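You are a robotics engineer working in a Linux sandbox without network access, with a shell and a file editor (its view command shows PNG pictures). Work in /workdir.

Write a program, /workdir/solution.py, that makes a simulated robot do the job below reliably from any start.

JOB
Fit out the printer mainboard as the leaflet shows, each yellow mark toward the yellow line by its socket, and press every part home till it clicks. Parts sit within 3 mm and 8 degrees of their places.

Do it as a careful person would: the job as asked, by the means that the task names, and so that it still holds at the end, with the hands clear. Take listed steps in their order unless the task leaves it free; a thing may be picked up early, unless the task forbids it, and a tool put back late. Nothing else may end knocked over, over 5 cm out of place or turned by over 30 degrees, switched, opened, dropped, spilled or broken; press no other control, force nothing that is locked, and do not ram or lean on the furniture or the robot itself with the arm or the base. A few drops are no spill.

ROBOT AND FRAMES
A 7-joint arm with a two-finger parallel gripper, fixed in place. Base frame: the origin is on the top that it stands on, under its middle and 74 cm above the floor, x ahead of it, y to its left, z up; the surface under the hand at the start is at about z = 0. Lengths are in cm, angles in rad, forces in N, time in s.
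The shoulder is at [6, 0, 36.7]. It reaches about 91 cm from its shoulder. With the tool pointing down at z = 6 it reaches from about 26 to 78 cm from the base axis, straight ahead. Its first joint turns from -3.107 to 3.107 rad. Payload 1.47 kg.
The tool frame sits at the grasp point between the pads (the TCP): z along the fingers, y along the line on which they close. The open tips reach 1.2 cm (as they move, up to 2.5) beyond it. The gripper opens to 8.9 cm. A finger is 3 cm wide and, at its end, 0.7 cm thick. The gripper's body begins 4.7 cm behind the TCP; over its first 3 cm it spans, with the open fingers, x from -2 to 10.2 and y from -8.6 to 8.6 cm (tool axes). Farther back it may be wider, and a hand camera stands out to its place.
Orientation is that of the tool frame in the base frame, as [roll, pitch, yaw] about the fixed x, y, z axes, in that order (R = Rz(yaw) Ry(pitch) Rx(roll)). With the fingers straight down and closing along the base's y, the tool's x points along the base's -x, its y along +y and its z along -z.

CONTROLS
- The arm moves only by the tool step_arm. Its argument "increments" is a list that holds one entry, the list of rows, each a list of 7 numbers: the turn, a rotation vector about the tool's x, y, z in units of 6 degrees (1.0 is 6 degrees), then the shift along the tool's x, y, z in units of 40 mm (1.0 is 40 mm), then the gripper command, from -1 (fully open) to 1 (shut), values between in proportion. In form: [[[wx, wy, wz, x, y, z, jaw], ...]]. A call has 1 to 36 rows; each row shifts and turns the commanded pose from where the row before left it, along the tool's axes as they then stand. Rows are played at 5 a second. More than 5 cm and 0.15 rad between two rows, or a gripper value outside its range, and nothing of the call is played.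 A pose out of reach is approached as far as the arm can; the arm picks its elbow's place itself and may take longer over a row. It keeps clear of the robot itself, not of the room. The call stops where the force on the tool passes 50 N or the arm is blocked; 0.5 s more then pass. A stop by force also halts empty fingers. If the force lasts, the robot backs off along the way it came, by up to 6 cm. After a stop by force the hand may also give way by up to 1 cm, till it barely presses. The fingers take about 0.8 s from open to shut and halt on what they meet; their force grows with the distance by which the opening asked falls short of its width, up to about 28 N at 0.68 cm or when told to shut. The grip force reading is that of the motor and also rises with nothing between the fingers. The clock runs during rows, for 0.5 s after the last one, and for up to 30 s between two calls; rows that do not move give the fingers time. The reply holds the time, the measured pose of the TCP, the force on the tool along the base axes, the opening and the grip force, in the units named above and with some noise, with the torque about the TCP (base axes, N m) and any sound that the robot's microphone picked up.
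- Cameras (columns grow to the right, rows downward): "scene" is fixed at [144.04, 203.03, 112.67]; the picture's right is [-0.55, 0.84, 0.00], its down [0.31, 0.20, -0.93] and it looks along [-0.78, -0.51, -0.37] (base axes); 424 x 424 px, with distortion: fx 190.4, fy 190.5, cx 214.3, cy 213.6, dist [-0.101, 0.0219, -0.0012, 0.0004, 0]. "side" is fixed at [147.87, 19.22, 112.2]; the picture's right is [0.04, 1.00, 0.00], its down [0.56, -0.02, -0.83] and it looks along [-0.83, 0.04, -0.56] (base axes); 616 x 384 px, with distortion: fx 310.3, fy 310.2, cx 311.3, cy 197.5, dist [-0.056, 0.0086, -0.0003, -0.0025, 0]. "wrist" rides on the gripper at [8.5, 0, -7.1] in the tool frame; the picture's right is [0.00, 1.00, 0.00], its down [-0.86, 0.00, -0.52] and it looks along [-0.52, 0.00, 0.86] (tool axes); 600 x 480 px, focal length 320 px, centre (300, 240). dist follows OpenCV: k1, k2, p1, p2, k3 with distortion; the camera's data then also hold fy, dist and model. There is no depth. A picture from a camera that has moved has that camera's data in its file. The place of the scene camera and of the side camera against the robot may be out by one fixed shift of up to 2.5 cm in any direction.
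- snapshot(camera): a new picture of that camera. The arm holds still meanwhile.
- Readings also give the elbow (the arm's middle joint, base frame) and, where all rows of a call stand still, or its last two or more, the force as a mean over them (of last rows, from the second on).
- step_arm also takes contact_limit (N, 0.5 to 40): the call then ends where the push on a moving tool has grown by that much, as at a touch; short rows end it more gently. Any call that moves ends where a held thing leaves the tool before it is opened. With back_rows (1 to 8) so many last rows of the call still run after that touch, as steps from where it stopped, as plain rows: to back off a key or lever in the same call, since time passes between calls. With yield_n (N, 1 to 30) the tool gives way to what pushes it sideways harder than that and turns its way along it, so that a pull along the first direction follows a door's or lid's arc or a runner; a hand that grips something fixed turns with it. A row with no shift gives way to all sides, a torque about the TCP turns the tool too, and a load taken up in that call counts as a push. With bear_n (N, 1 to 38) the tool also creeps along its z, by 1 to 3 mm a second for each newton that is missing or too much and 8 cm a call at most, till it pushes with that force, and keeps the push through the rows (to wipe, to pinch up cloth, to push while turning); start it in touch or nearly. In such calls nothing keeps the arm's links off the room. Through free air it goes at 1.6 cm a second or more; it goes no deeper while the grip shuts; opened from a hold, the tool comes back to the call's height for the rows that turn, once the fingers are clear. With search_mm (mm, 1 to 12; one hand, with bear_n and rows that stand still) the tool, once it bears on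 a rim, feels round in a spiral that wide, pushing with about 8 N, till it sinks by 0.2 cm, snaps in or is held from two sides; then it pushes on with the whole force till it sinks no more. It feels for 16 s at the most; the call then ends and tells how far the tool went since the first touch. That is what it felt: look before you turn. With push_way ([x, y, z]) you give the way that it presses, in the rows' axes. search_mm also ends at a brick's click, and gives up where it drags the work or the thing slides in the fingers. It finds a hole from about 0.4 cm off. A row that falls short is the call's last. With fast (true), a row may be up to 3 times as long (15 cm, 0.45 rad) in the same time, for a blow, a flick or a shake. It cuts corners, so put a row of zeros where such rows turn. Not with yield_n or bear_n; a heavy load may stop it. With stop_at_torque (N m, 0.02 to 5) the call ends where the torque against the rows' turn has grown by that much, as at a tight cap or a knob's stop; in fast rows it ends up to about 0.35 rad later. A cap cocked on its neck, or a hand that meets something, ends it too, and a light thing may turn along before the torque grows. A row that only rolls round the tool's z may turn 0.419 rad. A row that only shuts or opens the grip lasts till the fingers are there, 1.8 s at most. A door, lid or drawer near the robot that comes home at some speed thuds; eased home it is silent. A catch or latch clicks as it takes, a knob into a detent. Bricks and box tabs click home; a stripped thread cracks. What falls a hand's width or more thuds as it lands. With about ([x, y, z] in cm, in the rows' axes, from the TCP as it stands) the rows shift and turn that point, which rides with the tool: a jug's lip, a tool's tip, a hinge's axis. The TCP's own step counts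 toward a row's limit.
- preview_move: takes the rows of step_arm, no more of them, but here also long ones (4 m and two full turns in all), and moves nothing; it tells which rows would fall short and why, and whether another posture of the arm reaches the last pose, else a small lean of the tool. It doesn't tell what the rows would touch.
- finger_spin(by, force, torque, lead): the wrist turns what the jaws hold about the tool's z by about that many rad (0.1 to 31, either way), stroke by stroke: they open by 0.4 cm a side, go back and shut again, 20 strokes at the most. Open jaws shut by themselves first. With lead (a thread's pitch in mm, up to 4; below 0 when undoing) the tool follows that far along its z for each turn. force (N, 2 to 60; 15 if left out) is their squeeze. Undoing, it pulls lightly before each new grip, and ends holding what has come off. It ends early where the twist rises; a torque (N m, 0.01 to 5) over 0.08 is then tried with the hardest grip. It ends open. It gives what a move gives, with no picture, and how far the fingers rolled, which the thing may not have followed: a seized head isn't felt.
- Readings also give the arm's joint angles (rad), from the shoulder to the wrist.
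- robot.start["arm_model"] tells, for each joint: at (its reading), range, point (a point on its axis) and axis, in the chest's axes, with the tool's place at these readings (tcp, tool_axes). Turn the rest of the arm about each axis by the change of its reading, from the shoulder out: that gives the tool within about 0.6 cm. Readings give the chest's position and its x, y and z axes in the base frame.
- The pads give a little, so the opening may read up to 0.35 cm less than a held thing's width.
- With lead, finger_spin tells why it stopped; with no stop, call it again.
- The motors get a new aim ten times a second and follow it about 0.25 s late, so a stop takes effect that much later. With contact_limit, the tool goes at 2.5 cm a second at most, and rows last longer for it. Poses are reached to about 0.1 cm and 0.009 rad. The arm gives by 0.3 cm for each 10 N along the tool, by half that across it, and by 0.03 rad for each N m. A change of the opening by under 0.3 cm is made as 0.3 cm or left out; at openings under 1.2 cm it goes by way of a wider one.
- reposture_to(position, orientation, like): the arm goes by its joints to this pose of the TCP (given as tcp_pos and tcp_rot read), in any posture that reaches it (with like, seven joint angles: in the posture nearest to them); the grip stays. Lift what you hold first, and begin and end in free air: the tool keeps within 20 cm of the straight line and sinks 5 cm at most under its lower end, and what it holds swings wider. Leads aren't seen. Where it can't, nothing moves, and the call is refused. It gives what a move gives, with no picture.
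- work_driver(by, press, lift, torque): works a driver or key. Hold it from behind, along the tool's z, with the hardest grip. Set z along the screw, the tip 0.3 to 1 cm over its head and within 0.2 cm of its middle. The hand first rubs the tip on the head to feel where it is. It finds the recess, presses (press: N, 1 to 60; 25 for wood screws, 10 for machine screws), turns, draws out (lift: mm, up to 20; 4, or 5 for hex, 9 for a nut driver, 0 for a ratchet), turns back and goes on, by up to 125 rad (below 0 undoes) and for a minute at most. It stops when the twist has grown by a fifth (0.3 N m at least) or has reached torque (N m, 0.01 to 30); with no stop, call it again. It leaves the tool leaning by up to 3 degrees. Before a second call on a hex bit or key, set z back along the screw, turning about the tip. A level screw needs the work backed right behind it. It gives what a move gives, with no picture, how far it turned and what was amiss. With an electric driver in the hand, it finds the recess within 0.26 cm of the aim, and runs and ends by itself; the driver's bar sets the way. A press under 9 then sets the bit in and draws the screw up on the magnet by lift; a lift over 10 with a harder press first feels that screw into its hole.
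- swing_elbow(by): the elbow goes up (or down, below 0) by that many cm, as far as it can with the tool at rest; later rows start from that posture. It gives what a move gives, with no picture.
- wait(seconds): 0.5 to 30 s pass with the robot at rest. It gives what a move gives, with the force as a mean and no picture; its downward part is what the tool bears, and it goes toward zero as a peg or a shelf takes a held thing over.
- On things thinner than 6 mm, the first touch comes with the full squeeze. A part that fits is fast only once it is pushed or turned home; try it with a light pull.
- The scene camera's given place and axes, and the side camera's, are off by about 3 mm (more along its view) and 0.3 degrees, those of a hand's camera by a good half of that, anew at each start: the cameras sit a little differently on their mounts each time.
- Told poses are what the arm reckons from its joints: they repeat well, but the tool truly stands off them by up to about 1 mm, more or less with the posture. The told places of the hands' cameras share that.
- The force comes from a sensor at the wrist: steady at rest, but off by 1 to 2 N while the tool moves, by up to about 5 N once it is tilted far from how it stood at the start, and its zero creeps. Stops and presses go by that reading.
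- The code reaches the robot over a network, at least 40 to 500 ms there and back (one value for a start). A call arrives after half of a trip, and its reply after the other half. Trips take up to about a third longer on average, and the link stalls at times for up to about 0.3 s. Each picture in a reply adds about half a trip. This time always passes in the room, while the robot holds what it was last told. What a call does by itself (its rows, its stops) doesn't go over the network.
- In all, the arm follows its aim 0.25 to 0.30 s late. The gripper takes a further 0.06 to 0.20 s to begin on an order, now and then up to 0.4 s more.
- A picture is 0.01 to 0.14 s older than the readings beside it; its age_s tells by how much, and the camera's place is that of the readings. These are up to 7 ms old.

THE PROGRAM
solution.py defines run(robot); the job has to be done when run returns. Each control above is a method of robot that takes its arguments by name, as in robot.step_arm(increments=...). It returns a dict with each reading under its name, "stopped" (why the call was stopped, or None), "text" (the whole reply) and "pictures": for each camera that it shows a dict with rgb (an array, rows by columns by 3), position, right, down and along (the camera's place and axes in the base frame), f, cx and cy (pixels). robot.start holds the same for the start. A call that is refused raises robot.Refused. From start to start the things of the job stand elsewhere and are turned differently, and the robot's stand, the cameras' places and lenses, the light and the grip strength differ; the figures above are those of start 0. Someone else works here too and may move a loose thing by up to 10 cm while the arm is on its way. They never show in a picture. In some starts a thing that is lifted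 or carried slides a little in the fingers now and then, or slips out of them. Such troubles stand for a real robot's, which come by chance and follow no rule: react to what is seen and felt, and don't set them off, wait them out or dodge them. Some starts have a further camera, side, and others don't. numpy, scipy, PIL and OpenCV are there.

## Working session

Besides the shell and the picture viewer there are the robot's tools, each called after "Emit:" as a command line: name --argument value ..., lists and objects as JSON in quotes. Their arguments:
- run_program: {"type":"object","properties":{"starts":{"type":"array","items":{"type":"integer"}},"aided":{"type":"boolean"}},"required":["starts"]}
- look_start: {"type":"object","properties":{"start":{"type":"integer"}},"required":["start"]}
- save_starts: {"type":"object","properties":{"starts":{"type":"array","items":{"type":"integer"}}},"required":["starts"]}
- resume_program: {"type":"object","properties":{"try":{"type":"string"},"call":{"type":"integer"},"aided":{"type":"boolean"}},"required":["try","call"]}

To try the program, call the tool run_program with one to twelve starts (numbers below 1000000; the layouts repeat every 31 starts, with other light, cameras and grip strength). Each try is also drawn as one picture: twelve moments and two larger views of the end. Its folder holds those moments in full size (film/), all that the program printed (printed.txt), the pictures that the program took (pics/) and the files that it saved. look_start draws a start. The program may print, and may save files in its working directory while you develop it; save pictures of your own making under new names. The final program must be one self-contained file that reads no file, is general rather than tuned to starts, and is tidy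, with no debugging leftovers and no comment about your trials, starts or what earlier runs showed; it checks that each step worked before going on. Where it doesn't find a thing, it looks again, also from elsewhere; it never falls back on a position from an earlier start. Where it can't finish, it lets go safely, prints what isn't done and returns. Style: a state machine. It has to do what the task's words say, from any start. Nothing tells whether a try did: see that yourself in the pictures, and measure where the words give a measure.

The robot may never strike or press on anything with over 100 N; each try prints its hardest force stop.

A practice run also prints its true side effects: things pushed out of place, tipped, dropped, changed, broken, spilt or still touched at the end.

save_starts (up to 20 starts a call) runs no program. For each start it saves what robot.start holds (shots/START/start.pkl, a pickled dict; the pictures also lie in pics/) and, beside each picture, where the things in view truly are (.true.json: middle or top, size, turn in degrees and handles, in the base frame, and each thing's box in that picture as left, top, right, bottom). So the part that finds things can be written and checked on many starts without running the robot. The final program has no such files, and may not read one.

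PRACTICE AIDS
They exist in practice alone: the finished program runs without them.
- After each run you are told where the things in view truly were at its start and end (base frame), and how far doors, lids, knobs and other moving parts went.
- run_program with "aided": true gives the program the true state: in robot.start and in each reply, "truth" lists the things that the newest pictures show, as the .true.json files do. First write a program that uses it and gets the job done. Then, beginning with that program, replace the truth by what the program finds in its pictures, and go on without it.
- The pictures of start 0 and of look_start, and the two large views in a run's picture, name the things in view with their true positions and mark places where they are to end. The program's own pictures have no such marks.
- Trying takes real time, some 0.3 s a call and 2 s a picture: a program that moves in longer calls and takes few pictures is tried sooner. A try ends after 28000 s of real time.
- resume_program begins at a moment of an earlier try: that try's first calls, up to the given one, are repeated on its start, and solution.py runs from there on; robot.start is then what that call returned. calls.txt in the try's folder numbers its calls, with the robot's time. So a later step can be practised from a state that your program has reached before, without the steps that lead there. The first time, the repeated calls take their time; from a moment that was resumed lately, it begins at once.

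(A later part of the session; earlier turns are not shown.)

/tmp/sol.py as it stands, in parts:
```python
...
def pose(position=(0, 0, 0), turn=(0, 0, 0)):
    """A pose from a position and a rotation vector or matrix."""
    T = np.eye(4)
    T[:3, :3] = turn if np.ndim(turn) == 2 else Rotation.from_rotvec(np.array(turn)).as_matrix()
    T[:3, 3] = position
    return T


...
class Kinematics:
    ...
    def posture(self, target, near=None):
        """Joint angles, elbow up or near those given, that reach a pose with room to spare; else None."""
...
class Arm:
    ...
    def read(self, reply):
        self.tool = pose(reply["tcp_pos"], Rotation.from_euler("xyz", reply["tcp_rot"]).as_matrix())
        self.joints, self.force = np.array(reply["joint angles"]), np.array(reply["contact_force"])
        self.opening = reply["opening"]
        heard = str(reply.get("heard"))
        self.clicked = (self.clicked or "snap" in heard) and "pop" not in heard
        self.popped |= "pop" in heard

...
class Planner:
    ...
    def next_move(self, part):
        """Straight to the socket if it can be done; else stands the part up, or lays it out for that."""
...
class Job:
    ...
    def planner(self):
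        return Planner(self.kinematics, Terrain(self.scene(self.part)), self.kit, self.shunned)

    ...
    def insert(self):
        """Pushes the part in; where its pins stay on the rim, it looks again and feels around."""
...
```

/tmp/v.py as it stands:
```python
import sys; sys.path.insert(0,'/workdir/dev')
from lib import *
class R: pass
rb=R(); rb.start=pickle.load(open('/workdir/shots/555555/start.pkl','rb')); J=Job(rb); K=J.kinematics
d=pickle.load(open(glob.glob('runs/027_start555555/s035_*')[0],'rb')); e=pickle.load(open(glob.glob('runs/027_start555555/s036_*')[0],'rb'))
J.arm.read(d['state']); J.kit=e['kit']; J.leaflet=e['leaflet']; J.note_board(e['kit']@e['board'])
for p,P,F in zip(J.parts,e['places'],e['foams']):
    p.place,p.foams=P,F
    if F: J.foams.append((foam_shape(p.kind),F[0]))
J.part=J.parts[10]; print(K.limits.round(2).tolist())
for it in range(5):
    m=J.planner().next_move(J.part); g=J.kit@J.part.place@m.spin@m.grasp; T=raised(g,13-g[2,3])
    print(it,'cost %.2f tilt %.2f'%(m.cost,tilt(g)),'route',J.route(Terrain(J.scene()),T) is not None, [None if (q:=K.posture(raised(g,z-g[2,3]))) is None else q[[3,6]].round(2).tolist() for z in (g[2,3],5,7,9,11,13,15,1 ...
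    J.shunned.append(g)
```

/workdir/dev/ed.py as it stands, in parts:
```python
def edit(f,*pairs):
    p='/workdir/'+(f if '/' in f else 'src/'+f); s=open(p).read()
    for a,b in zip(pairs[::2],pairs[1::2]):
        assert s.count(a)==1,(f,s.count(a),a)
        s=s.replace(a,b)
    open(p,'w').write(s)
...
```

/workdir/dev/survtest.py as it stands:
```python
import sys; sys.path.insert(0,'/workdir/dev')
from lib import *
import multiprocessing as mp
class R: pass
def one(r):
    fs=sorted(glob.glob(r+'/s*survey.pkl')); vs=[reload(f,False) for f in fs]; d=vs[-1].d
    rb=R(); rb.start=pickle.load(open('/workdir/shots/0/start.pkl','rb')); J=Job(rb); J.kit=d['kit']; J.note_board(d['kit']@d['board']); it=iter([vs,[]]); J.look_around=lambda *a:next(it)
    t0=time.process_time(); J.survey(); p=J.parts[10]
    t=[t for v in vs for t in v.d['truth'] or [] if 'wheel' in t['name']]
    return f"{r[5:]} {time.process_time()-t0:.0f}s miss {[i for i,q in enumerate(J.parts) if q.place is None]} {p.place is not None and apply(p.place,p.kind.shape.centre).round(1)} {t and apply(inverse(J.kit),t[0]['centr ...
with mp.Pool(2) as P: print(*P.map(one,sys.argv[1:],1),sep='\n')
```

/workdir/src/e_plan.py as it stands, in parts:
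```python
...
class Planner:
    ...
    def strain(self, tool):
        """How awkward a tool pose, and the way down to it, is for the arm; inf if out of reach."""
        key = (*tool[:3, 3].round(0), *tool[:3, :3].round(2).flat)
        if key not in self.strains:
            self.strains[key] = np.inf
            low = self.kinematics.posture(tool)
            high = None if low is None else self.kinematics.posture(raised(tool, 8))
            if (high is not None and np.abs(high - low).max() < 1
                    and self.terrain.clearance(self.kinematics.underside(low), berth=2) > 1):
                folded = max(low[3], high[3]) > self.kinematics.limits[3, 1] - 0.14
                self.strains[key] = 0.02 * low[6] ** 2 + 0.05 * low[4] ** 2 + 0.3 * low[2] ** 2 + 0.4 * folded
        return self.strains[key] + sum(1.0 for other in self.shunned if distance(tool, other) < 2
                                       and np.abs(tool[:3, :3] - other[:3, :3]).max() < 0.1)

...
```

```bash
cd /workdir && export OMP_NUM_THREADS=1 && cat > /tmp/v2.py <<'E'
exec(open('/tmp/v.py').read().split("for it in range")[0])
P=J.planner(); m=P.next_move(J.part); g=J.kit@J.part.place@m.spin@m.grasp
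print(J.part.kind.name, g[:3,3].round(2), m.goal.what, m.cost)
for k,v in P.strains.items():
    if np.linalg.norm(np.array(k[:3])-g[:3,3])<3 and np.abs(np.array(k[3:]).reshape(3,3)-g[:3,:3]).max()<0.05: print(k[:3],v)
for dz in (0,2,4,6,8,10):
  for dx in (-1,-.5,0,.5,1):
    q=K.posture(pose((dx,0,dz))@g); print(dz,dx,None if q is None else q.round(2))
E
timeout 500 python3 /tmp/v2.py
```

```text
[[-3.05, 3.05], [-0.7, 2.06], [-3.05, 3.05], [-0.05, 3.16], [-3.05, 3.05], [-1.66, 3.11], [-3.05, 3.05]]
menu wheel [ 20.58 -16.28   2.77] socket 1.4355347726498535
(np.float64(21.0), np.float64(-17.0), np.float64(3.0)) 0.4100844690179728
0 -1 [-0.88  0.34  0.    3.06 -0.   -0.26  0.69]
0 -0.5 [-0.86  0.34  0.    3.05 -0.   -0.25  0.71]
0 0 [-0.84  0.34  0.    3.04 -0.   -0.24  0.73]
0 0.5 [-0.83  0.34  0.    3.03 -0.   -0.23  0.74]
0 1 [-0.81  0.34  0.    3.02 -0.   -0.22  0.76]
2 -1 [-0.88  0.19  0.    3.09 -0.   -0.14  0.69]
2 -0.5 [-0.86  0.2   0.    3.08 -0.   -0.14  0.71]
2 0 [-0.84  0.2   0.    3.07 -0.   -0.13  0.73]
2 0.5 [-0.83  0.2   0.    3.06 -0.   -0.12  0.74]
2 1 [-0.81  0.2   0.    3.05 -0.   -0.11  0.76]
4 -1 None
4 -0.5 None
4 0 None
4 0.5 None
4 1 None
6 -1 None
6 -0.5 None
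6 0 [-0.84 -0.11 -0.    3.12  0.    0.13  0.73]
6 0.5 [-0.83 -0.1  -0.    3.11  0.    0.13  0.74]
6 1 [-0.81 -0.09 -0.    3.09  0.    0.13  0.76]
8 -1 None
8 -0.5 None
8 0 None
8 0.5 [-0.83 -0.24 -0.    3.12  0.    0.27  0.74]
8 1 [-0.81 -0.23 -0.    3.11  0.    0.27  0.76]
10 -1 None
10 -0.5 None
10 0 None
10 0.5 [-0.83 -0.38 -0.    3.12  0.    0.41  0.74]
10 1 [-0.81 -0.37 -0.    3.11  0.    0.4   0.76]
```

```bash
cd /workdir && export OMP_NUM_THREADS=1 && python3 - <<'E'
import sys; sys.path.insert(0,'/workdir/dev')
from ed import *
edit('e_plan.py', "self.kinematics.limits[3, 1] - 0.14", "self.kinematics.limits[3, 1] - 0.09")
edit('e_plan.py', "+ 0.4 * folded", "+ 0.8 * folded")
E
python3 dev/build.py && timeout 500 python3 /tmp/v.py
```

```text
1723 lines
[[-3.05, 3.05], [-0.7, 2.06], [-3.05, 3.05], [-0.05, 3.16], [-3.05, 3.05], [-1.66, 3.11], [-3.05, 3.05]]
0 cost 1.21 tilt 3.01 route True [[2.95, -0.01], [2.97, -0.01], [2.99, -0.03], [3.0, -0.04], [3.01, -0.04], [3.01, -0.04], [3.0, -0.04], [2.97, -0.05]] [-0.8 -0.1 -0.1  3.  -0.   0.5 -2.1]
1 cost 1.22 tilt 3.01 route True [[2.95, 0.02], [2.97, 0.03], [2.99, 0.09], [3.01, 0.12], [3.01, 0.14], [3.01, 0.15], [3.0, 0.15], [2.97, 0.16]] [-0.8 -0.1 -0.1  3.  -0.   0.5 -2.1]
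2 cost 1.22 tilt 3.01 route True [[2.94, -0.02], [2.97, -0.04], [2.99, -0.15], [3.01, -0.19], [3.01, -0.22], [3.01, -0.23], [3.0, -0.24], [2.97, -0.25]] [-0.8 -0.1 -0.1  3.  -0.   0.5 -2.1]
3 cost 1.24 tilt 3.01 route True [[2.93, -0.02], [2.96, 0.06], [3.0, 0.21], [3.01, 0.28], [3.02, 0.32], [3.02, 0.34], [3.01, 0.35], [2.98, 0.37]] [-0.8 -0.1 -0.1  3.  -0.   0.5 -2.1]
4 cost 1.25 tilt 3.01 route True [[2.91, 0.08], [2.96, -0.08], [3.0, -0.26], [3.02, -0.35], [3.02, -0.4], [3.02, -0.43], [3.01, -0.44], [2.98, -0.46]] [-0.8 -0.1 -0.1  3.  -0.   0.5 -2.1]
```

```bash
cd /workdir && export OMP_NUM_THREADS=1 && timeout 560 python3 dev/survtest.py runs/027_* 2>&1 | tail -20; awk 'length>120' solution.py | wc -l; md5sum solution.py
```

```text
027_start12906 47s miss [] [ 16.7 -11.3   0.8] []
027_start31010 47s miss [] [ 16.7 -10.9   0.9] []
027_start33333 46s miss [10] False []
027_start48271 40s miss [] [ 20.4 -12.8   0.8] []
027_start555555 38s miss [] [ 20.4 -12.7   0.9] []
027_start62011 43s miss [] [ 20.9 -14.6   1. ] []
027_start90125 48s miss [10] False []
027_start93008 44s miss [10] False []
0
22a1e9257d2a6b0748777942a9fa78a3  solution.py
```

```bash
cd /workdir && cat dev/survtest.py; sed -n 1,140p src/c_vision.py; ls runs/027_start33333 | head -20
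```

```text
import sys; sys.path.insert(0,'/workdir/dev')
from lib import *
import multiprocessing as mp
class R: pass
def one(r):
    fs=sorted(glob.glob(r+'/s*survey.pkl')); vs=[reload(f,False) for f in fs]; d=vs[-1].d
    rb=R(); rb.start=pickle.load(open('/workdir/shots/0/start.pkl','rb')); J=Job(rb); J.kit=d['kit']; J.note_board(d['kit']@d['board']); it=iter([vs,[]]); J.look_around=lambda *a:next(it)
    t0=time.process_time(); J.survey(); p=J.parts[10]
    t=[t for v in vs for t in v.d['truth'] or [] if 'wheel' in t['name']]
    return f"{r[5:]} {time.process_time()-t0:.0f}s miss {[i for i,q in enumerate(J.parts) if q.place is None]} {p.place is not None and apply(p.place,p.kind.shape.centre).round(1)} {t and apply(inverse(J.kit),t[0]['centre']).round(1)}"
with mp.Pool(2) as P: print(*P.map(one,sys.argv[1:],1),sep='\n')
# ---------------------------------------------------------------- seeing

def likeness_table(shade):
    """How like each paint (0 to 1) every colour of a 64 x 64 x 64 cube is, if shade may dim it."""
    rgb = (grid(*[np.arange(64)] * 3) + 0.5) * 5 / 255
    hue, saturation, value = cv2.cvtColor(rgb[None].astype(np.float32), cv2.COLOR_RGB2HSV)[0].T
    table = []
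    for own, play, pale, rich, dark, light in PAINTS.values():
        misfit = (((hue - own + 180) % 360 - 180) / (play + 0.5 / (saturation * value + 0.01))) ** 4
        misfit *= play < 180
        misfit += ((saturation - saturation.clip(pale, rich)) / (0.05 + 0.012 / value)) ** 2
        misfit += (np.log(value / value.clip(shade * dark, light)) / 0.15) ** 2
        table.append(np.exp(-misfit / 2))
    return np.array(table, np.float32)


IN_LIGHT, IN_SHADE = likeness_table(1), likeness_table(0.4)


def sample(image, pixels):
    x, y = np.moveaxis(pixels.astype(np.float32), -1, 0)
    return cv2.remap(image, x, y, cv2.INTER_LINEAR, borderMode=cv2.BORDER_REPLICATE)


def softened(image):
    return cv2.blur(cv2.blur(image.astype(np.float32), (81, 81)), (81, 81))


def colour_code(rgb):
    return np.minimum(rgb // 5, 63).astype(np.int32) @ np.array([4096, 64, 1], np.int32)


def camera_pose(picture):
    axes = np.column_stack([picture[name] for name in ("right", "down", "along")])
    return pose(picture["position"], Rotation.from_matrix(axes).as_matrix())


class View:
    """A picture from the wrist camera. A scene is a list of shapes with their poses."""

    def __init__(self, picture, tool, mount, opening):
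        self.rgb = cv2.GaussianBlur(np.asarray(picture["rgb"], np.float32), (0, 0), 0.7)
        self.tool, self.camera, self.hand = tool, tool @ mount, (hand_shape(opening), tool)
        self.focal, self.overexposed = picture["f"], self.rgb[..., 0] > 245
        self.centre = np.array([picture["cx"], picture["cy"]]) - 0.5
        self.size = np.array(self.rgb.shape[1::-1])

    def move(self, T):
        """Corrects the place from which the picture was taken."""
        self.tool, self.camera = T @ self.tool, T @ self.camera
        self.hand = self.hand[0], self.tool
        return self

    def project(self, points):
        """Pixels and depths of points given in the camera's frame."""
        depth = np.maximum(points[..., 2], 0.1)
        return points[..., :2] / depth[..., None] * self.focal + self.centre, depth

    def rays(self, pixels):
        """In the camera's frame, each with a depth of one."""
        return np.insert((pixels - self.centre) / self.focal, 2, 1, axis=-1)

    def render(self, scene):
        """The depth and the paint that the scene, on its table, gives each pixel."""
        rays = self.rays(np.dstack(np.meshgrid(*map(np.arange, self.size)))).astype(np.float32)
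        depth = self.camera[2, 3] / np.maximum(rays @ -self.camera[2, :3], 0.01)
        paint = np.full(depth.shape, PAINT["table"])
        for shape, T in scene:
            seen = inverse(self.camera) @ T
            eye = inverse(seen)[:3, 3]
            pixels = self.project(apply(seen, shape.corners))[0].clip(-1, self.size).astype(int)
            for k, (low, high) in enumerate(zip(pixels.min(1).clip(0), pixels.max(1) + 1)):
                window = np.s_[low[1]:high[1], low[0]:high[0]]
                met = shape.meet(k, eye, np.moveaxis(rays[window] @ seen[:3, :3], -1, 0) + 1e-12)
                paint[window][met < depth[window]] = shape.paint[k]
                depth[window] = np.minimum(depth[window], met)
        return depth, paint

    def greying(self):
        """The gains for red, green and blue that make the table top a middle grey."""
        rgb = self.rgb[::4, ::4].reshape(-1, 3)
        gains = np.ones(3)
        for most in (0.3, 0.15, 0.1):
            grey = (np.ptp(rgb * gains, axis=1) < most * rgb.max(1)) & (rgb.min(1) > 70) & (rgb.max(1) < 252)
            if grey.any():
                gains = TABLE_RGB / np.median(rgb[grey], 0)
        return gains

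    def balance(self, scene):
        """Takes exposure and soft shadows out, going by the wood and the board."""
        paint = self.render(scene + [self.hand])[1]
        red, green, blue = np.moveaxis(self.rgb, 2, 0)
        red[:] = np.maximum(red, 1.1 * green * (self.overexposed & (blue < 0.88 * green)))
        wood, board = ((red > 1.2 * blue + 10) & (paint == PAINT[name]) for name in ("wood", "board"))
        due, seen = WOOD_RED * wood + BOARD_RED * board, red * (wood | board)
        overall = (due.mean() + 0.5) / (seen.mean() + 0.5)
        due, seen = softened(due) + 10, softened(overall * seen) + 10
        self.rgb *= overall * (due / seen).clip(0.75, 1.4)[..., None]

    def expect(self, scene, likeness=IN_LIGHT):
        """Notes how well the known scene accounts for each pixel."""
        self.scene, self.likeness = scene + [self.hand], likeness
        self.depth, paint = self.render(self.scene)
        self.code = colour_code(self.rgb)
        self.known = likeness[paint, self.code]
        # The table does not account for what is much brighter than the table around it.
        table, bright = paint == PAINT["table"], self.rgb.max(2)
        around = (softened(bright * self.known * table) + 2) / (softened(self.known * table) + 0.01)
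        self.known *= np.exp(-(table * (bright / around - 1.15).clip(0) / 0.12) ** 2)

    def spots(self, paints, height, least, most, others=()):
        """The middles of unexplained patches of the named paints, with areas between least and most.

        A patch may have the other paints in it too. It is taken to lie that high over what is behind it.
        """
        paints = [PAINT[name] for name in paints.split()]
        own, mixed = (self.likeness[ks].max(0)[self.code] - self.known > 0.4 for ks in (paints, [*paints, *others]))
        patches = cv2.morphologyEx(mixed.astype(np.uint8), cv2.MORPH_OPEN, np.ones((3, 3)))
        patches = cv2.morphologyEx(patches, cv2.MORPH_CLOSE, np.ones((5, 5)))
        labels, stats, middles = cv2.connectedComponentsWithStats(patches)[1:]
        owned, spots = np.bincount(labels.ravel(), own.ravel()), []
        for count, painted, (x, y) in zip(stats[1:, cv2.CC_STAT_AREA], owned[1:], middles[1:]):
            ray = self.camera[:3, :3] @ self.rays(np.array([x, y]))
            depth = self.depth[int(y), int(x)] + height / min(ray[2], -0.01)
            area = count * (depth / self.focal) ** 2
            if least < area < most and depth < 120 and painted > 0.04 * count:
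                spots.append((area, self.camera[:3, 3] + depth * ray))
        return spots

    def evidence(self, shape, turns, places):
        """For many poses of a shape, the areas that it newly explains, that match, and that show."""
        points, paints, shown = shape.probes
        R, eye = self.camera[:3, :3], self.camera[:3, 3]
        bearing = np.einsum("ni,nij->nj", eye - places, turns)
        seen = (R.T @ turns).astype(np.float32) @ points.T + ((places - eye) @ R).astype(np.float32)[..., None]
        depth = np.maximum(seen[:, 2], 0.1)
        x, y = ((seen[:, i] / depth * self.focal + float(self.centre[i] + 0.5)).astype(np.int32) for i in (0, 1))
        inside = (x >= 0) & (x < self.size[0]) & (y >= 0) & (y < self.size[1])
        pixel = (y * self.size[0] + x) * inside
        area = shown[(bearing @ Shape.BEARINGS.T).argmax(1)] * (inside & (depth < self.depth.take(pixel) + 0.25))
calls.txt
film
film.png
log.txt
pics
printed.txt
s001_seek_kit.pkl
s002_calibrate.pkl
s003_calibrate.pkl
s004_calibrate.pkl
s005_calibrate.pkl
s006_survey.pkl
s007_survey.pkl
s008_survey.pkl
s009_survey.pkl
s010_survey.pkl
s011_survey.pkl
s012_approach.pkl
s013_align.pkl
s014_approach.pkl
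```

Emit:
run_program --starts '[12906,555555,33333,700001,700002,700003,700004,700005,700006,700007,700008,700009]'

```text
start 12906: the program ran to its end; ended at 701 s after 458 calls; force stops 0; side effects: none; picture: runs/029_start12906/film.png
truly, at the start (base frame, cm): stepper driver middle [60.0, -22.5, 2.9], turned 0.0 degrees; stepper driver middle [65.8, -22.5, 2.9], turned 0.0 degrees; stepper driver middle [71.6, -22.5, 2.9], turned 90.0 degrees; stepper driver middle [65.8, -29.5, 2.9], turned -90.0 degrees; stepper driver middle [71.6, -29.5, 2.9], turned 0.0 degrees; plug-in relay middle [22.2, -22.5, 3.0], turned 0.0 degrees; purple processor module middle [28.0, -25.6, 2.7], turned 90.0 degrees; teal radio module middle [60.0, -29.5, 2.6], turned 0.0 degrees; green terminal plug middle [16.4, -22.5, 3.0], turned 0.0 degrees; green terminal plug middle [16.4, -29.5, 3.0], turned 90.0 degrees; green terminal plug middle [16.4, -36.5, 3.0], turned 0.0 degrees; screen module middle [63.0, -36.5, 2.6], turned 0.0 degrees; menu wheel middle [60.7, -41.8, 0.8], turned -119.0 degrees; mainboard leaflet middle [46.2, -5.8, 13.3], turned 0.0 degrees; printer mainboard middle [44.0, -31.0, 2.8], turned 0.0 degrees; mainboard kit board middle [44.0, -29.5, 1.3], turned 0.0 degrees
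truly, at the end (base frame, cm): stepper driver middle [41.6, -26.5, 3.9], turned 0.0 degrees; stepper driver middle [44.4, -26.5, 3.9], turned 0.0 degrees; stepper driver middle [47.2, -26.5, 3.9], turned 0.0 degrees; stepper driver middle [50.0, -26.5, 3.9], turned 0.0 degrees; stepper driver middle [52.8, -26.5, 3.9], turned 0.0 degrees; plug-in relay middle [38.2, -26.7, 3.9], turned 0.0 degrees; red fuse middle [38.2, -31.1, 3.7], turned 1.0 degrees; blue fuse middle [38.2, -35.5, 3.7], turned 0.0 degrees; purple processor module middle [44.1, -31.1, 3.7], turned 0.0 degrees; teal radio module middle [51.4, -31.1, 3.6], turned 0.0 degrees; green terminal plug middle [34.6, -26.7, 3.9], turned 0.0 degrees; green terminal plug middle [34.6, -31.1, 3.9], turned 0.0 degrees; green terminal plug middle [34.6, -35.4, 4.0], turned 0.0 degrees; screen module middle [44.8, -35.7, 3.6], turned 0.0 degrees; menu wheel middle [51.8, -35.5, 4.0], turned -29.0 degrees; printer mainboard middle [44.0, -31.1, 2.8], turned 0.0 degrees
All parts are pressed home.

start 555555: the program ran to its end; ended at 600 s after 444 calls; force stops 0; side effects: none; picture: runs/029_start555555/film.png
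truly, at the start (base frame, cm): plug-in relay middle [62.8, -37.5, 3.0], turned -180.0 degrees; red fuse middle [62.8, -23.5, 2.8], turned -180.0 degrees; blue fuse middle [62.8, -30.5, 2.8], turned -90.0 degrees; purple processor module middle [57.0, -34.4, 2.7], turned -90.0 degrees; green terminal plug middle [68.6, -37.5, 3.0], turned -180.0 degrees; green terminal plug middle [68.6, -30.5, 3.0], turned -90.0 degrees; green terminal plug middle [68.6, -23.4, 3.0], turned -180.0 degrees; screen module middle [22.0, -23.5, 2.6], turned -180.0 degrees; printer mainboard middle [41.0, -29.0, 2.8], turned -180.0 degrees; mainboard kit board middle [41.0, -30.5, 1.3], turned -180.0 degrees
truly, at the end (base frame, cm): stepper driver middle [37.9, -33.6, 3.9], turned -180.0 degrees; stepper driver middle [43.5, -33.6, 3.9], turned -180.0 degrees; stepper driver middle [35.1, -33.6, 3.9], turned 180.0 degrees; stepper driver middle [32.3, -33.6, 3.9], turned 180.0 degrees; stepper driver middle [40.7, -33.6, 3.9], turned -180.0 degrees; plug-in relay middle [46.9, -33.4, 3.9], turned -180.0 degrees; red fuse middle [46.9, -29.0, 3.7], turned -180.0 degrees; blue fuse middle [46.9, -24.6, 3.7], turned -180.0 degrees; purple processor module middle [40.9, -29.0, 3.7], turned 180.0 degrees; teal radio module middle [33.7, -29.0, 3.6], turned 180.0 degrees; green terminal plug middle [50.5, -29.0, 3.9], turned 180.0 degrees; green terminal plug middle [50.5, -24.6, 3.9], turned 180.0 degrees; green terminal plug middle [50.5, -33.4, 3.9], turned -180.0 degrees; screen module middle [40.3, -24.4, 3.6], turned -180.0 degrees; menu wheel middle [33.3, -24.6, 4.0], turned 48.0 degrees; printer mainboard middle [41.1, -29.0, 2.8], turned 180.0 degrees
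truly, parts that move: brown mailer left inner wall turns from 90 (shut) to 0 (open) degrees: 0 at the start, 0 to 0 on the way, 0 at the end
All parts are pressed home.

start 33333: the program ran to its end; ended at 852 s after 514 calls; force stops 0; side effects: none; picture: runs/029_start33333/film.png
truly, at the start (base frame, cm): stepper driver middle [25.0, -32.5, 2.9], turned -180.0 degrees; stepper driver middle [19.2, -32.5, 2.9], turned -180.0 degrees; stepper driver middle [13.4, -32.5, 2.9], turned -90.0 degrees; stepper driver middle [19.2, -25.5, 2.9], turned 90.0 degrees; stepper driver middle [13.4, -25.5, 2.9], turned -180.0 degrees; plug-in relay middle [62.8, -32.5, 3.0], turned -180.0 degrees; red fuse middle [62.8, -18.5, 2.8], turned -180.0 degrees; blue fuse middle [62.8, -25.5, 2.8], turned -90.0 degrees; purple processor module middle [57.0, -29.4, 2.7], turned -90.0 degrees; teal radio module middle [25.0, -25.5, 2.6], turned -180.0 degrees; green terminal plug middle [68.6, -32.5, 3.0], turned -180.0 degrees; green terminal plug middle [68.6, -25.5, 3.0], turned -90.0 degrees; green terminal plug middle [68.6, -18.4, 3.0], turned -180.0 degrees; screen module middle [22.0, -18.5, 2.6], turned -180.0 degrees; printer mainboard middle [41.0, -24.0, 2.8], turned -180.0 degrees; mainboard kit board middle [41.0, -25.5, 1.3], turned -180.0 degrees
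truly, at the end (base frame, cm): stepper driver middle [35.0, -28.6, 3.9], turned 180.0 degrees; stepper driver middle [43.4, -28.6, 3.9], turned 180.0 degrees; stepper driver middle [32.2, -28.6, 3.9], turned 180.0 degrees; stepper driver middle [40.6, -28.6, 3.9], turned 180.0 degrees; stepper driver middle [37.8, -28.6, 3.9], turned 180.0 degrees; plug-in relay middle [46.8, -28.4, 3.9], turned 180.0 degrees; red fuse middle [46.8, -24.0, 3.7], turned 180.0 degrees; blue fuse middle [46.8, -19.6, 3.7], turned 180.0 degrees; purple processor module middle [40.9, -24.0, 3.7], turned 180.0 degrees; teal radio module middle [33.6, -24.0, 3.6], turned 180.0 degrees; green terminal plug middle [50.4, -24.1, 3.9], turned 180.0 degrees; green terminal plug middle [50.4, -19.6, 3.9], turned 180.0 degrees; green terminal plug middle [50.4, -28.5, 3.9], turned 180.0 degrees; screen module middle [40.2, -19.4, 3.6], turned 180.0 degrees; menu wheel middle [33.2, -19.6, 4.0], turned -134.0 degrees; printer mainboard middle [41.0, -24.0, 2.8], turned 180.0 degrees
All parts are pressed home.

start 700001: the program ran to its end; ended at 945 s after 579 calls; force stops 0; side effects: none; picture: runs/029_start700001/film.png
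truly, at the start (base frame, cm): stepper driver middle [25.0, -37.5, 2.9], turned 180.0 degrees; plug-in relay middle [62.8, -37.5, 3.0], turned 180.0 degrees; red fuse middle [62.8, -23.5, 2.8], turned 180.0 degrees; blue fuse middle [62.8, -30.5, 2.8], turned -90.0 degrees; purple processor module middle [57.0, -34.5, 2.7], turned -90.0 degrees; teal radio module middle [25.0, -30.5, 2.6], turned -180.0 degrees; green terminal plug middle [68.6, -37.5, 3.0], turned 180.0 degrees; green terminal plug middle [68.6, -30.5, 3.0], turned -90.0 degrees; green terminal plug middle [68.6, -23.5, 3.0], turned 180.0 degrees; screen module middle [22.0, -23.5, 2.6], turned 180.0 degrees; printer mainboard middle [41.0, -29.0, 2.8], turned -180.0 degrees; mainboard kit board middle [41.0, -30.5, 1.3], turned -180.0 degrees; mainboard leaflet middle [42.8, -52.9, 13.3], turned 179.0 degrees
truly, at the end (base frame, cm): stepper driver middle [40.6, -33.7, 3.9], turned 180.0 degrees; stepper driver middle [43.4, -33.7, 3.9], turned 180.0 degrees; stepper driver middle [35.0, -33.7, 3.9], turned 180.0 degrees; stepper driver middle [32.2, -33.7, 3.9], turned -180.0 degrees; stepper driver middle [37.8, -33.7, 3.9], turned -180.0 degrees; plug-in relay middle [46.8, -33.5, 3.9], turned -180.0 degrees; red fuse middle [46.8, -29.1, 3.7], turned -180.0 degrees; blue fuse middle [46.8, -24.7, 3.7], turned 180.0 degrees; purple processor module middle [40.9, -29.1, 3.7], turned 180.0 degrees; teal radio module middle [33.6, -29.1, 3.6], turned 180.0 degrees; green terminal plug middle [50.4, -29.1, 3.9], turned -180.0 degrees; green terminal plug middle [50.4, -24.7, 3.9], turned 180.0 degrees; green terminal plug middle [50.4, -33.5, 3.9], turned -180.0 degrees; screen module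 middle [40.2, -24.5, 3.6], turned 180.0 degrees; menu wheel middle [33.2, -24.7, 4.0], turned -36.0 degrees; printer mainboard middle [41.0, -29.1, 2.8], turned 180.0 degrees
truly, parts that move: brown mailer front wall turns from 90 (shut) to 0 (open) degrees: 0 at the start, 0 to 0 on the way, 0 at the end; brown mailer left inner wall turns from 90 (shut) to 0 (open) degrees: 0 at the start, 0 to 0 on the way, 0 at the end
The processor module has slipped out of the fingers.
The processor module has slipped out of the fingers.
All parts are pressed home.

start 700002: the program ran to its end; ended at 805 s after 452 calls; force stops 0; side effects: none; picture: runs/029_start700002/film.png
truly, at the start (base frame, cm): plug-in relay middle [57.8, -37.5, 3.0], turned -180.0 degrees; red fuse middle [57.8, -23.5, 2.8], turned -180.0 degrees; blue fuse middle [57.8, -30.5, 2.8], turned -90.0 degrees; purple processor module middle [52.0, -34.4, 2.7], turned -90.0 degrees; green terminal plug middle [63.6, -37.5, 3.0], turned -180.0 degrees; green terminal plug middle [63.6, -30.5, 3.0], turned -90.0 degrees; green terminal plug middle [63.6, -23.4, 3.0], turned -180.0 degrees; screen module middle [17.0, -23.5, 2.6], turned -180.0 degrees; printer mainboard middle [36.0, -29.0, 2.8], turned -180.0 degrees; mainboard kit board middle [36.0, -30.5, 1.3], turned -180.0 degrees; mainboard leaflet middle [33.2, -53.9, 13.3], turned -179.0 degrees
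truly, at the end (base frame, cm): stepper driver middle [38.5, -33.6, 3.9], turned -180.0 degrees; stepper driver middle [35.7, -33.6, 3.9], turned -180.0 degrees; stepper driver middle [32.9, -33.6, 3.9], turned -180.0 degrees; stepper driver middle [27.3, -33.6, 3.9], turned 180.0 degrees; stepper driver middle [30.1, -33.6, 3.9], turned -180.0 degrees; plug-in relay middle [41.9, -33.4, 3.9], turned -180.0 degrees; red fuse middle [41.9, -29.0, 3.7], turned -180.0 degrees; blue fuse middle [41.9, -24.6, 3.7], turned -180.0 degrees; purple processor module middle [35.9, -29.0, 3.7], turned 180.0 degrees; teal radio module middle [28.7, -29.0, 3.6], turned -180.0 degrees; green terminal plug middle [45.5, -24.6, 3.9], turned -180.0 degrees; green terminal plug middle [45.5, -29.0, 3.9], turned -180.0 degrees; green terminal plug middle [45.5, -33.4, 3.9], turned -180.0 degrees; screen module middle [35.3, -24.4, 3.6], turned -180.0 degrees; menu wheel middle [28.3, -24.6, 4.0], turned 83.0 degrees; printer mainboard middle [36.1, -29.0, 2.8], turned -180.0 degrees
truly, parts that move: brown mailer front wall turns from 90 (shut) to 0 (open) degrees: 0 at the start, 0 to 0 on the way, 0 at the end
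All parts are pressed home.

start 700003: the program ran to its end; ended at 687 s after 483 calls; force stops 0; side effects: none; picture: runs/029_start700003/film.png
truly, at the start (base frame, cm): stepper driver middle [30.0, -32.5, 2.9], turned -180.0 degrees; plug-in relay middle [67.8, -32.5, 3.0], turned -180.0 degrees; red fuse middle [67.8, -18.5, 2.8], turned -180.0 degrees; blue fuse middle [67.8, -25.5, 2.8], turned -90.0 degrees; purple processor module middle [62.0, -29.4, 2.7], turned -90.0 degrees; teal radio module middle [30.0, -25.5, 2.6], turned -180.0 degrees; green terminal plug middle [73.6, -32.5, 3.0], turned -180.0 degrees; green terminal plug middle [73.6, -25.5, 3.0], turned -90.0 degrees; green terminal plug middle [73.6, -18.4, 3.0], turned -180.0 degrees; screen module middle [27.0, -18.5, 2.6], turned -180.0 degrees; mainboard leaflet middle [43.4, -49.4, 13.3], turned -179.0 degrees; printer mainboard middle [46.0, -24.0, 2.8], turned -180.0 degrees; mainboard kit board middle [46.0, -25.5, 1.3], turned -180.0 degrees
truly, at the end (base frame, cm): stepper driver middle [37.2, -28.6, 3.9], turned 180.0 degrees; stepper driver middle [42.8, -28.6, 3.9], turned 180.0 degrees; stepper driver middle [40.0, -28.6, 3.9], turned 180.0 degrees; stepper driver middle [48.4, -28.6, 3.9], turned 180.0 degrees; stepper driver middle [45.6, -28.6, 3.9], turned -180.0 degrees; plug-in relay middle [51.8, -28.5, 3.9], turned -180.0 degrees; red fuse middle [51.8, -24.1, 3.7], turned -180.0 degrees; blue fuse middle [51.8, -19.7, 3.7], turned -180.0 degrees; purple processor module middle [45.8, -24.0, 3.7], turned 180.0 degrees; teal radio module middle [38.6, -24.0, 3.6], turned 179.0 degrees; green terminal plug middle [55.4, -28.5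, 3.9], turned -180.0 degrees; green terminal plug middle [55.4, -19.7, 3.9], turned -180.0 degrees; green terminal plug middle [55.4, -24.1, 3.9], turned 180.0 degrees; screen module middle [45.2, -19.4, 3.6], turned 180.0 degrees; menu wheel middle [38.2, -19.6, 4.0], turned 138.0 degrees; printer mainboard middle [46.0, -24.0, 2.8], turned 180.0 degrees
truly, parts that move: brown mailer front wall turns from 90 (shut) to 0 (open) degrees: 0 at the start, 0 to 0 on the way, 0 at the end
All parts are pressed home.

start 700004: the program ran to its end; ended at 710 s after 450 calls; force stops 0; side effects: none; picture: runs/029_start700004/film.png
truly, at the start (base frame, cm): stepper driver middle [22.5, 60.0, 2.9], turned 90.0 degrees; stepper driver middle [22.5, 65.8, 2.9], turned 90.0 degrees; stepper driver middle [29.5, 65.8, 2.9], turned 0.0 degrees; stepper driver middle [29.5, 71.6, 2.9], turned 90.0 degrees; plug-in relay middle [22.5, 22.2, 3.0], turned 90.0 degrees; red fuse middle [36.5, 22.2, 2.8], turned 90.0 degrees; blue fuse middle [29.5, 22.2, 2.8], turned 180.0 degrees; purple processor module middle [25.5, 28.0, 2.7], turned 180.0 degrees; teal radio module middle [29.5, 60.0, 2.6], turned 90.0 degrees; green terminal plug middle [22.5, 16.4, 3.0], turned 90.0 degrees; green terminal plug middle [29.5, 16.4, 3.0], turned 180.0 degrees; green terminal plug middle [36.5, 16.4, 3.0], turned 90.0 degrees; screen module middle [36.5, 63.0, 2.6], turned 90.0 degrees; menu wheel middle [45.3, 61.2, 0.8], turned 33.0 degrees; printer mainboard middle [31.0, 44.0, 2.8], turned 90.0 degrees; mainboard kit board middle [29.5, 44.0, 1.3], turned 90.0 degrees
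truly, at the end (base frame, cm): stepper driver middle [26.4, 41.6, 3.9], turned 90.0 degrees; stepper driver middle [26.4, 44.4, 3.9], turned 90.0 degrees; stepper driver middle [26.4, 47.2, 3.9], turned 90.0 degrees; stepper driver middle [26.4, 50.0, 3.9], turned 90.0 degrees; stepper driver middle [26.4, 52.8, 3.9], turned 90.0 degrees; plug-in relay middle [26.6, 38.2, 3.9], turned 90.0 degrees; red fuse middle [31.0, 38.2, 3.7], turned 90.0 degrees; blue fuse middle [35.4, 38.2, 3.8], turned 90.0 degrees; purple processor module middle [31.0, 44.2, 3.7], turned 90.0 degrees; teal radio module middle [31.0, 51.4, 3.6], turned 90.0 degrees; green terminal plug middle [26.6, 34.6, 3.9], turned 90.0 degrees; green terminal plug middle [31.0, 34.6, 3.9], turned 89.0 degrees; green terminal plug middle [35.4, 34.6, 4.0], turned 90.0 degrees; screen module middle [35.6, 44.8, 3.6], turned 90.0 degrees; menu wheel middle [35.4, 51.8, 4.0], turned 62.0 degrees; printer mainboard middle [31.0, 44.0, 2.8], turned 90.0 degrees
All parts are pressed home.

start 700005: the program ran to its end; ended at 797 s after 478 calls; force stops 0; side effects: none; picture: runs/029_start700005/film.png
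truly, at the start (base frame, cm): stepper driver middle [58.3, 26.5, 2.9], turned 45.0 degrees; stepper driver middle [62.4, 30.6, 2.9], turned 45.0 degrees; stepper driver middle [66.5, 34.7, 2.9], turned 135.0 degrees; stepper driver middle [71.5, 29.8, 2.9], turned 45.0 degrees; red fuse middle [41.5, -10.1, 2.8], turned 45.0 degrees; blue fuse middle [36.6, -5.1, 2.8], turned 135.0 degrees; purple processor module middle [37.9, 1.7, 2.7], turned 135.0 degrees; teal radio module middle [63.3, 21.6, 2.6], turned 45.0 degrees; green terminal plug middle [37.4, -14.2, 3.0], turned 45.0 degrees; screen module middle [70.3, 18.8, 2.6], turned 45.0 degrees; menu wheel middle [73.5, 13.6, 0.8], turned -45.0 degrees; printer mainboard middle [53.0, 9.2, 2.8], turned 45.0 degrees; mainboard kit board middle [52.0, 10.3, 1.3], turned 45.0 degrees; mainboard leaflet middle [33.7, 26.6, 13.3], turned 40.0 degrees
truly, at the end (base frame, cm): stepper driver middle [48.1, 10.8, 3.9], turned 45.0 degrees; stepper driver middle [50.1, 12.7, 3.9], turned 45.0 degrees; stepper driver middle [52.1, 14.7, 3.9], turned 45.0 degrees; stepper driver middle [54.0, 16.7, 3.9], turned 45.0 degrees; stepper driver middle [56.0, 18.7, 3.9], turned 45.0 degrees; plug-in relay middle [45.9, 8.2, 3.9], turned 45.0 degrees; red fuse middle [49.0, 5.1, 3.7], turned 45.0 degrees; blue fuse middle [52.1, 2.0, 3.7], turned 45.0 degrees; purple processor module middle [53.2, 9.4, 3.7], turned 45.0 degrees; teal radio module middle [58.3, 14.5, 3.6], turned 45.0 degrees; green terminal plug middle [43.3, 5.6, 4.0], turned 45.0 degrees; green terminal plug middle [46.4, 2.6, 3.9], turned 45.0 degrees; green terminal plug middle [49.6, -0.5, 3.9], turned 45.0 degrees; screen module middle [56.9,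 6.5, 3.6], turned 45.0 degrees; menu wheel middle [61.7, 11.7, 4.0], turned 3.0 degrees; printer mainboard middle [53.1, 9.2, 2.8], turned 45.0 degrees
truly, parts that move: brown mailer front wall turns from 90 (shut) to 0 (open) degrees: 0 at the start, 0 to 0 on the way, 0 at the end
All parts are pressed home.

start 700006: the program ran to its end; ended at 761 s after 525 calls; force stops 0; side effects: none; picture: runs/029_start700006/film.png
truly, at the start (base frame, cm): stepper driver middle [30.0, -37.5, 2.9], turned -180.0 degrees; stepper driver middle [24.2, -37.5, 2.9], turned -180.0 degrees; stepper driver middle [24.2, -30.5, 2.9], turned 90.0 degrees; plug-in relay middle [67.8, -37.5, 3.0], turned -180.0 degrees; red fuse middle [67.8, -23.5, 2.8], turned -180.0 degrees; blue fuse middle [67.8, -30.5, 2.8], turned -90.0 degrees; purple processor module middle [62.0, -34.4, 2.7], turned -90.0 degrees; teal radio module middle [30.0, -30.5, 2.6], turned -180.0 degrees; green terminal plug middle [73.6, -37.5, 3.0], turned -180.0 degrees; green terminal plug middle [73.6, -30.5, 3.0], turned -90.0 degrees; green terminal plug middle [73.6, -23.4, 3.0], turned -180.0 degrees; screen module middle [27.0, -23.5, 2.6], turned -180.0 degrees; menu wheel middle [28.6, -14.7, 0.8], turned -49.0 degrees; printer mainboard middle [46.0, -29.0, 2.8], turned -180.0 degrees; mainboard kit board middle [46.0, -30.5, 1.3], turned -180.0 degrees; mainboard leaflet middle [49.2, -54.6, 13.3], turned 175.0 degrees
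truly, at the end (base frame, cm): stepper driver middle [40.0, -33.6, 3.9], turned -180.0 degrees; stepper driver middle [45.6, -33.6, 3.9], turned -180.0 degrees; stepper driver middle [37.2, -33.6, 3.9], turned -180.0 degrees; stepper driver middle [48.4, -33.6, 3.9], turned 180.0 degrees; stepper driver middle [42.8, -33.6, 3.9], turned -179.0 degrees; plug-in relay middle [51.8, -33.4, 3.9], turned -180.0 degrees; red fuse middle [51.8, -29.0, 3.7], turned -180.0 degrees; blue fuse middle [51.8, -24.6, 3.7], turned -180.0 degrees; purple processor module middle [45.8, -29.0, 3.7], turned -180.0 degrees; teal radio module middle [38.6, -29.0, 3.6], turned -180.0 degrees; green terminal plug middle [55.4, -24.6, 3.9], turned 180.0 degrees; green terminal plug middle [55.4, -29.0, 3.9], turned -180.0 degrees; green terminal plug middle [55.4, -33.4, 3.9], turned -180.0 degrees; screen module middle [45.2, -24.4, 3.6], turned -180.0 degrees; menu wheel middle [38.2, -24.6, 4.0], turned -35.0 degrees; printer mainboard middle [46.0, -29.0, 2.8], turned -180.0 degrees
truly, parts that move: brown mailer front wall turns from 90 (shut) to 0 (open) degrees: 0 at the start, 0 to 0 on the way, 0 at the end; brown mailer left outer wall turns from 90 (shut) to 0 (open) degrees: -0 at the start, -0 to -0 on the way, -0 at the end; brown mailer left inner wall turns from 90 (shut) to 0 (open) degrees: 0 at the start, 0 to 0 on the way, 0 at the end
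All parts are pressed home.

start 700007: the program ran to its end; ended at 1185 s after 774 calls; force stops 0; side effects: none; picture: runs/029_start700007/film.png
truly, at the start (base frame, cm): stepper driver middle [60.0, -22.5, 2.9], turned 0.0 degrees; stepper driver middle [65.8, -22.5, 2.9], turned 0.0 degrees; stepper driver middle [71.6, -22.5, 2.9], turned 90.0 degrees; stepper driver middle [65.8, -29.5, 2.9], turned -90.0 degrees; stepper driver middle [71.6, -29.5, 2.9], turned 0.0 degrees; plug-in relay middle [22.2, -22.5, 3.0], turned 0.0 degrees; red fuse middle [22.2, -36.5, 2.8], turned 0.0 degrees; blue fuse middle [22.2, -29.5, 2.8], turned 90.0 degrees; purple processor module middle [28.0, -25.6, 2.7], turned 90.0 degrees; teal radio module middle [60.0, -29.5, 2.6], turned 0.0 degrees; green terminal plug middle [16.4, -22.5, 3.0], turned 0.0 degrees; green terminal plug middle [16.4, -29.5, 3.0], turned 90.0 degrees; green terminal plug middle [16.4, -36.5, 3.0], turned 0.0 degrees; screen module middle [63.0, -36.5, 2.6], turned 0.0 degrees; menu wheel middle [68.5, -34.0, 2.2], turned 14.0 degrees; printer mainboard middle [44.0, -31.0, 2.8], turned 0.0 degrees
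truly, at the end (base frame, cm): stepper driver middle [44.4, -26.4, 3.9], turned 0.0 degrees; stepper driver middle [41.6, -26.5, 3.9], turned 0.0 degrees; stepper driver middle [47.2, -26.4, 3.9], turned 0.0 degrees; stepper driver middle [50.0, -26.4, 3.9], turned 0.0 degrees; stepper driver middle [52.8, -26.4, 3.9], turned 0.0 degrees; plug-in relay middle [38.2, -26.7, 3.9], turned 0.0 degrees; red fuse middle [38.2, -31.1, 3.7], turned 0.0 degrees; blue fuse middle [38.2, -35.5, 3.7], turned 0.0 degrees; purple processor module middle [44.1, -31.0, 3.7], turned 0.0 degrees; teal radio module middle [51.4, -31.0, 3.6], turned 0.0 degrees; green terminal plug middle [34.6, -26.7, 3.9], turned 0.0 degrees; green terminal plug middle [34.6, -31.1, 4.0], turned 0.0 degrees; green terminal plug middle [34.6, -35.5, 3.9], turned 0.0 degrees; screen module middle [44.8, -35.6, 3.6], turned 0.0 degrees; menu wheel middle [51.8, -35.4, 4.0], turned 43.0 degrees; printer mainboard middle [44.0, -31.0, 2.8], turned 0.0 degrees
truly, parts that move: brown mailer front wall turns from 90 (shut) to 0 (open) degrees: 0 at the start, 0 to 0 on the way, 0 at the end
The screen module has slipped out of the fingers.
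The terminal plug has slipped out of the fingers.
All parts are pressed home.

start 700008: the program ran to its end; ended at 602 s after 441 calls; force stops 0; side effects: none; picture: runs/029_start700008/film.png
truly, at the start (base frame, cm): stepper driver middle [20.0, -32.5, 2.9], turned 180.0 degrees; stepper driver middle [14.2, -32.5, 2.9], turned 180.0 degrees; stepper driver middle [8.4, -32.5, 2.9], turned -90.0 degrees; stepper driver middle [14.2, -25.5, 2.9], turned 90.0 degrees; stepper driver middle [8.4, -25.5, 2.9], turned 180.0 degrees; plug-in relay middle [57.8, -32.5, 3.0], turned 180.0 degrees; red fuse middle [57.8, -18.5, 2.8], turned 180.0 degrees; blue fuse middle [57.8, -25.5, 2.8], turned -90.0 degrees; purple processor module middle [52.0, -29.5, 2.7], turned -90.0 degrees; teal radio module middle [20.0, -25.5, 2.6], turned -180.0 degrees; green terminal plug middle [63.6, -32.5, 3.0], turned 180.0 degrees; green terminal plug middle [63.6, -25.5, 3.0], turned -90.0 degrees; green terminal plug middle [63.6, -18.5, 3.0], turned 180.0 degrees; screen module middle [17.0, -18.5, 2.6], turned 180.0 degrees; menu wheel middle [14.0, -14.6, 2.2], turned 178.0 degrees; printer mainboard middle [36.0, -24.0, 2.8], turned -180.0 degrees
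truly, at the end (base frame, cm): stepper driver middle [38.4, -28.6, 3.9], turned -180.0 degrees; stepper driver middle [35.6, -28.6, 3.9], turned 180.0 degrees; stepper driver middle [27.2, -28.6, 3.9], turned 180.0 degrees; stepper driver middle [32.8, -28.6, 3.9], turned 180.0 degrees; stepper driver middle [30.0, -28.6, 3.9], turned -180.0 degrees; plug-in relay middle [41.8, -28.4, 3.9], turned 180.0 degrees; red fuse middle [41.8, -24.0, 3.7], turned 180.0 degrees; blue fuse middle [41.8, -19.6, 3.7], turned -180.0 degrees; purple processor module middle [35.8, -24.0, 3.7], turned 180.0 degrees; teal radio module middle [28.6, -24.0, 3.6], turned 180.0 degrees; green terminal plug middle [45.4, -19.6, 3.9], turned 180.0 degrees; green terminal plug middle [45.4, -24.1, 4.0], turned -180.0 degrees; green terminal plug middle [45.4, -28.4, 3.9], turned 180.0 degrees; screen module middle [35.2, -19.4, 3.6], turned 180.0 degrees; menu wheel middle [28.2, -19.6, 4.0], turned 61.0 degrees; printer mainboard middle [36.0, -24.0, 2.8], turned 180.0 degrees
All parts are pressed home.

start 700009: the program ran to its end; ended at 619 s after 453 calls; force stops 0; side effects: none; picture: runs/029_start700009/film.png
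truly, at the start (base frame, cm): stepper driver middle [58.3, 26.5, 2.9], turned 45.0 degrees; stepper driver middle [62.4, 30.6, 2.9], turned 45.0 degrees; stepper driver middle [66.5, 34.7, 2.9], turned 135.0 degrees; stepper driver middle [67.4, 25.7, 2.9], turned -45.0 degrees; stepper driver middle [71.5, 29.8, 2.9], turned 45.0 degrees; purple processor module middle [37.9, 1.7, 2.7], turned 135.0 degrees; teal radio module middle [63.3, 21.6, 2.6], turned 45.0 degrees; screen module middle [70.3, 18.8, 2.6], turned 45.0 degrees; menu wheel middle [73.2, 26.0, 2.2], turned -70.0 degrees; mainboard leaflet middle [33.5, 26.3, 13.3], turned 40.0 degrees; printer mainboard middle [53.0, 9.2, 2.8], turned 45.0 degrees; mainboard kit board middle [52.0, 10.3, 1.3], turned 45.0 degrees
truly, at the end (base frame, cm): stepper driver middle [50.2, 12.7, 3.9], turned 45.0 degrees; stepper driver middle [48.2, 10.7, 3.9], turned 45.0 degrees; stepper driver middle [54.1, 16.7, 3.9], turned 45.0 degrees; stepper driver middle [52.1, 14.7, 3.9], turned 45.0 degrees; stepper driver middle [56.1, 18.7, 3.9], turned 45.0 degrees; plug-in relay middle [45.9, 8.2, 3.9], turned 45.0 degrees; red fuse middle [49.0, 5.1, 3.7], turned 45.0 degrees; blue fuse middle [52.2, 2.0, 3.7], turned 45.0 degrees; purple processor module middle [53.2, 9.3, 3.7], turned 45.0 degrees; teal radio module middle [58.4, 14.4, 3.6], turned 45.0 degrees; green terminal plug middle [43.4, 5.6, 3.9], turned 45.0 degrees; green terminal plug middle [46.5, 2.5, 3.9], turned 45.0 degrees; green terminal plug middle [49.6, -0.6, 3.9], turned 45.0 degrees; screen module middle [57.0, 6.5, 3.6], turned 45.0 degrees; menu wheel middle [61.8, 11.6, 4.0], turned -99.0 degrees; printer mainboard middle [53.1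, 9.2, 2.8], turned 45.0 degrees
truly, parts that move: brown mailer back wall turns from 90 (shut) to 0 (open) degrees: -0 at the start, -0 to -0 on the way, -0 at the end; brown mailer front wall turns from 90 (shut) to 0 (open) degrees: 0 at the start, 0 to 0 on the way, 0 at the end
All parts are pressed home.
```

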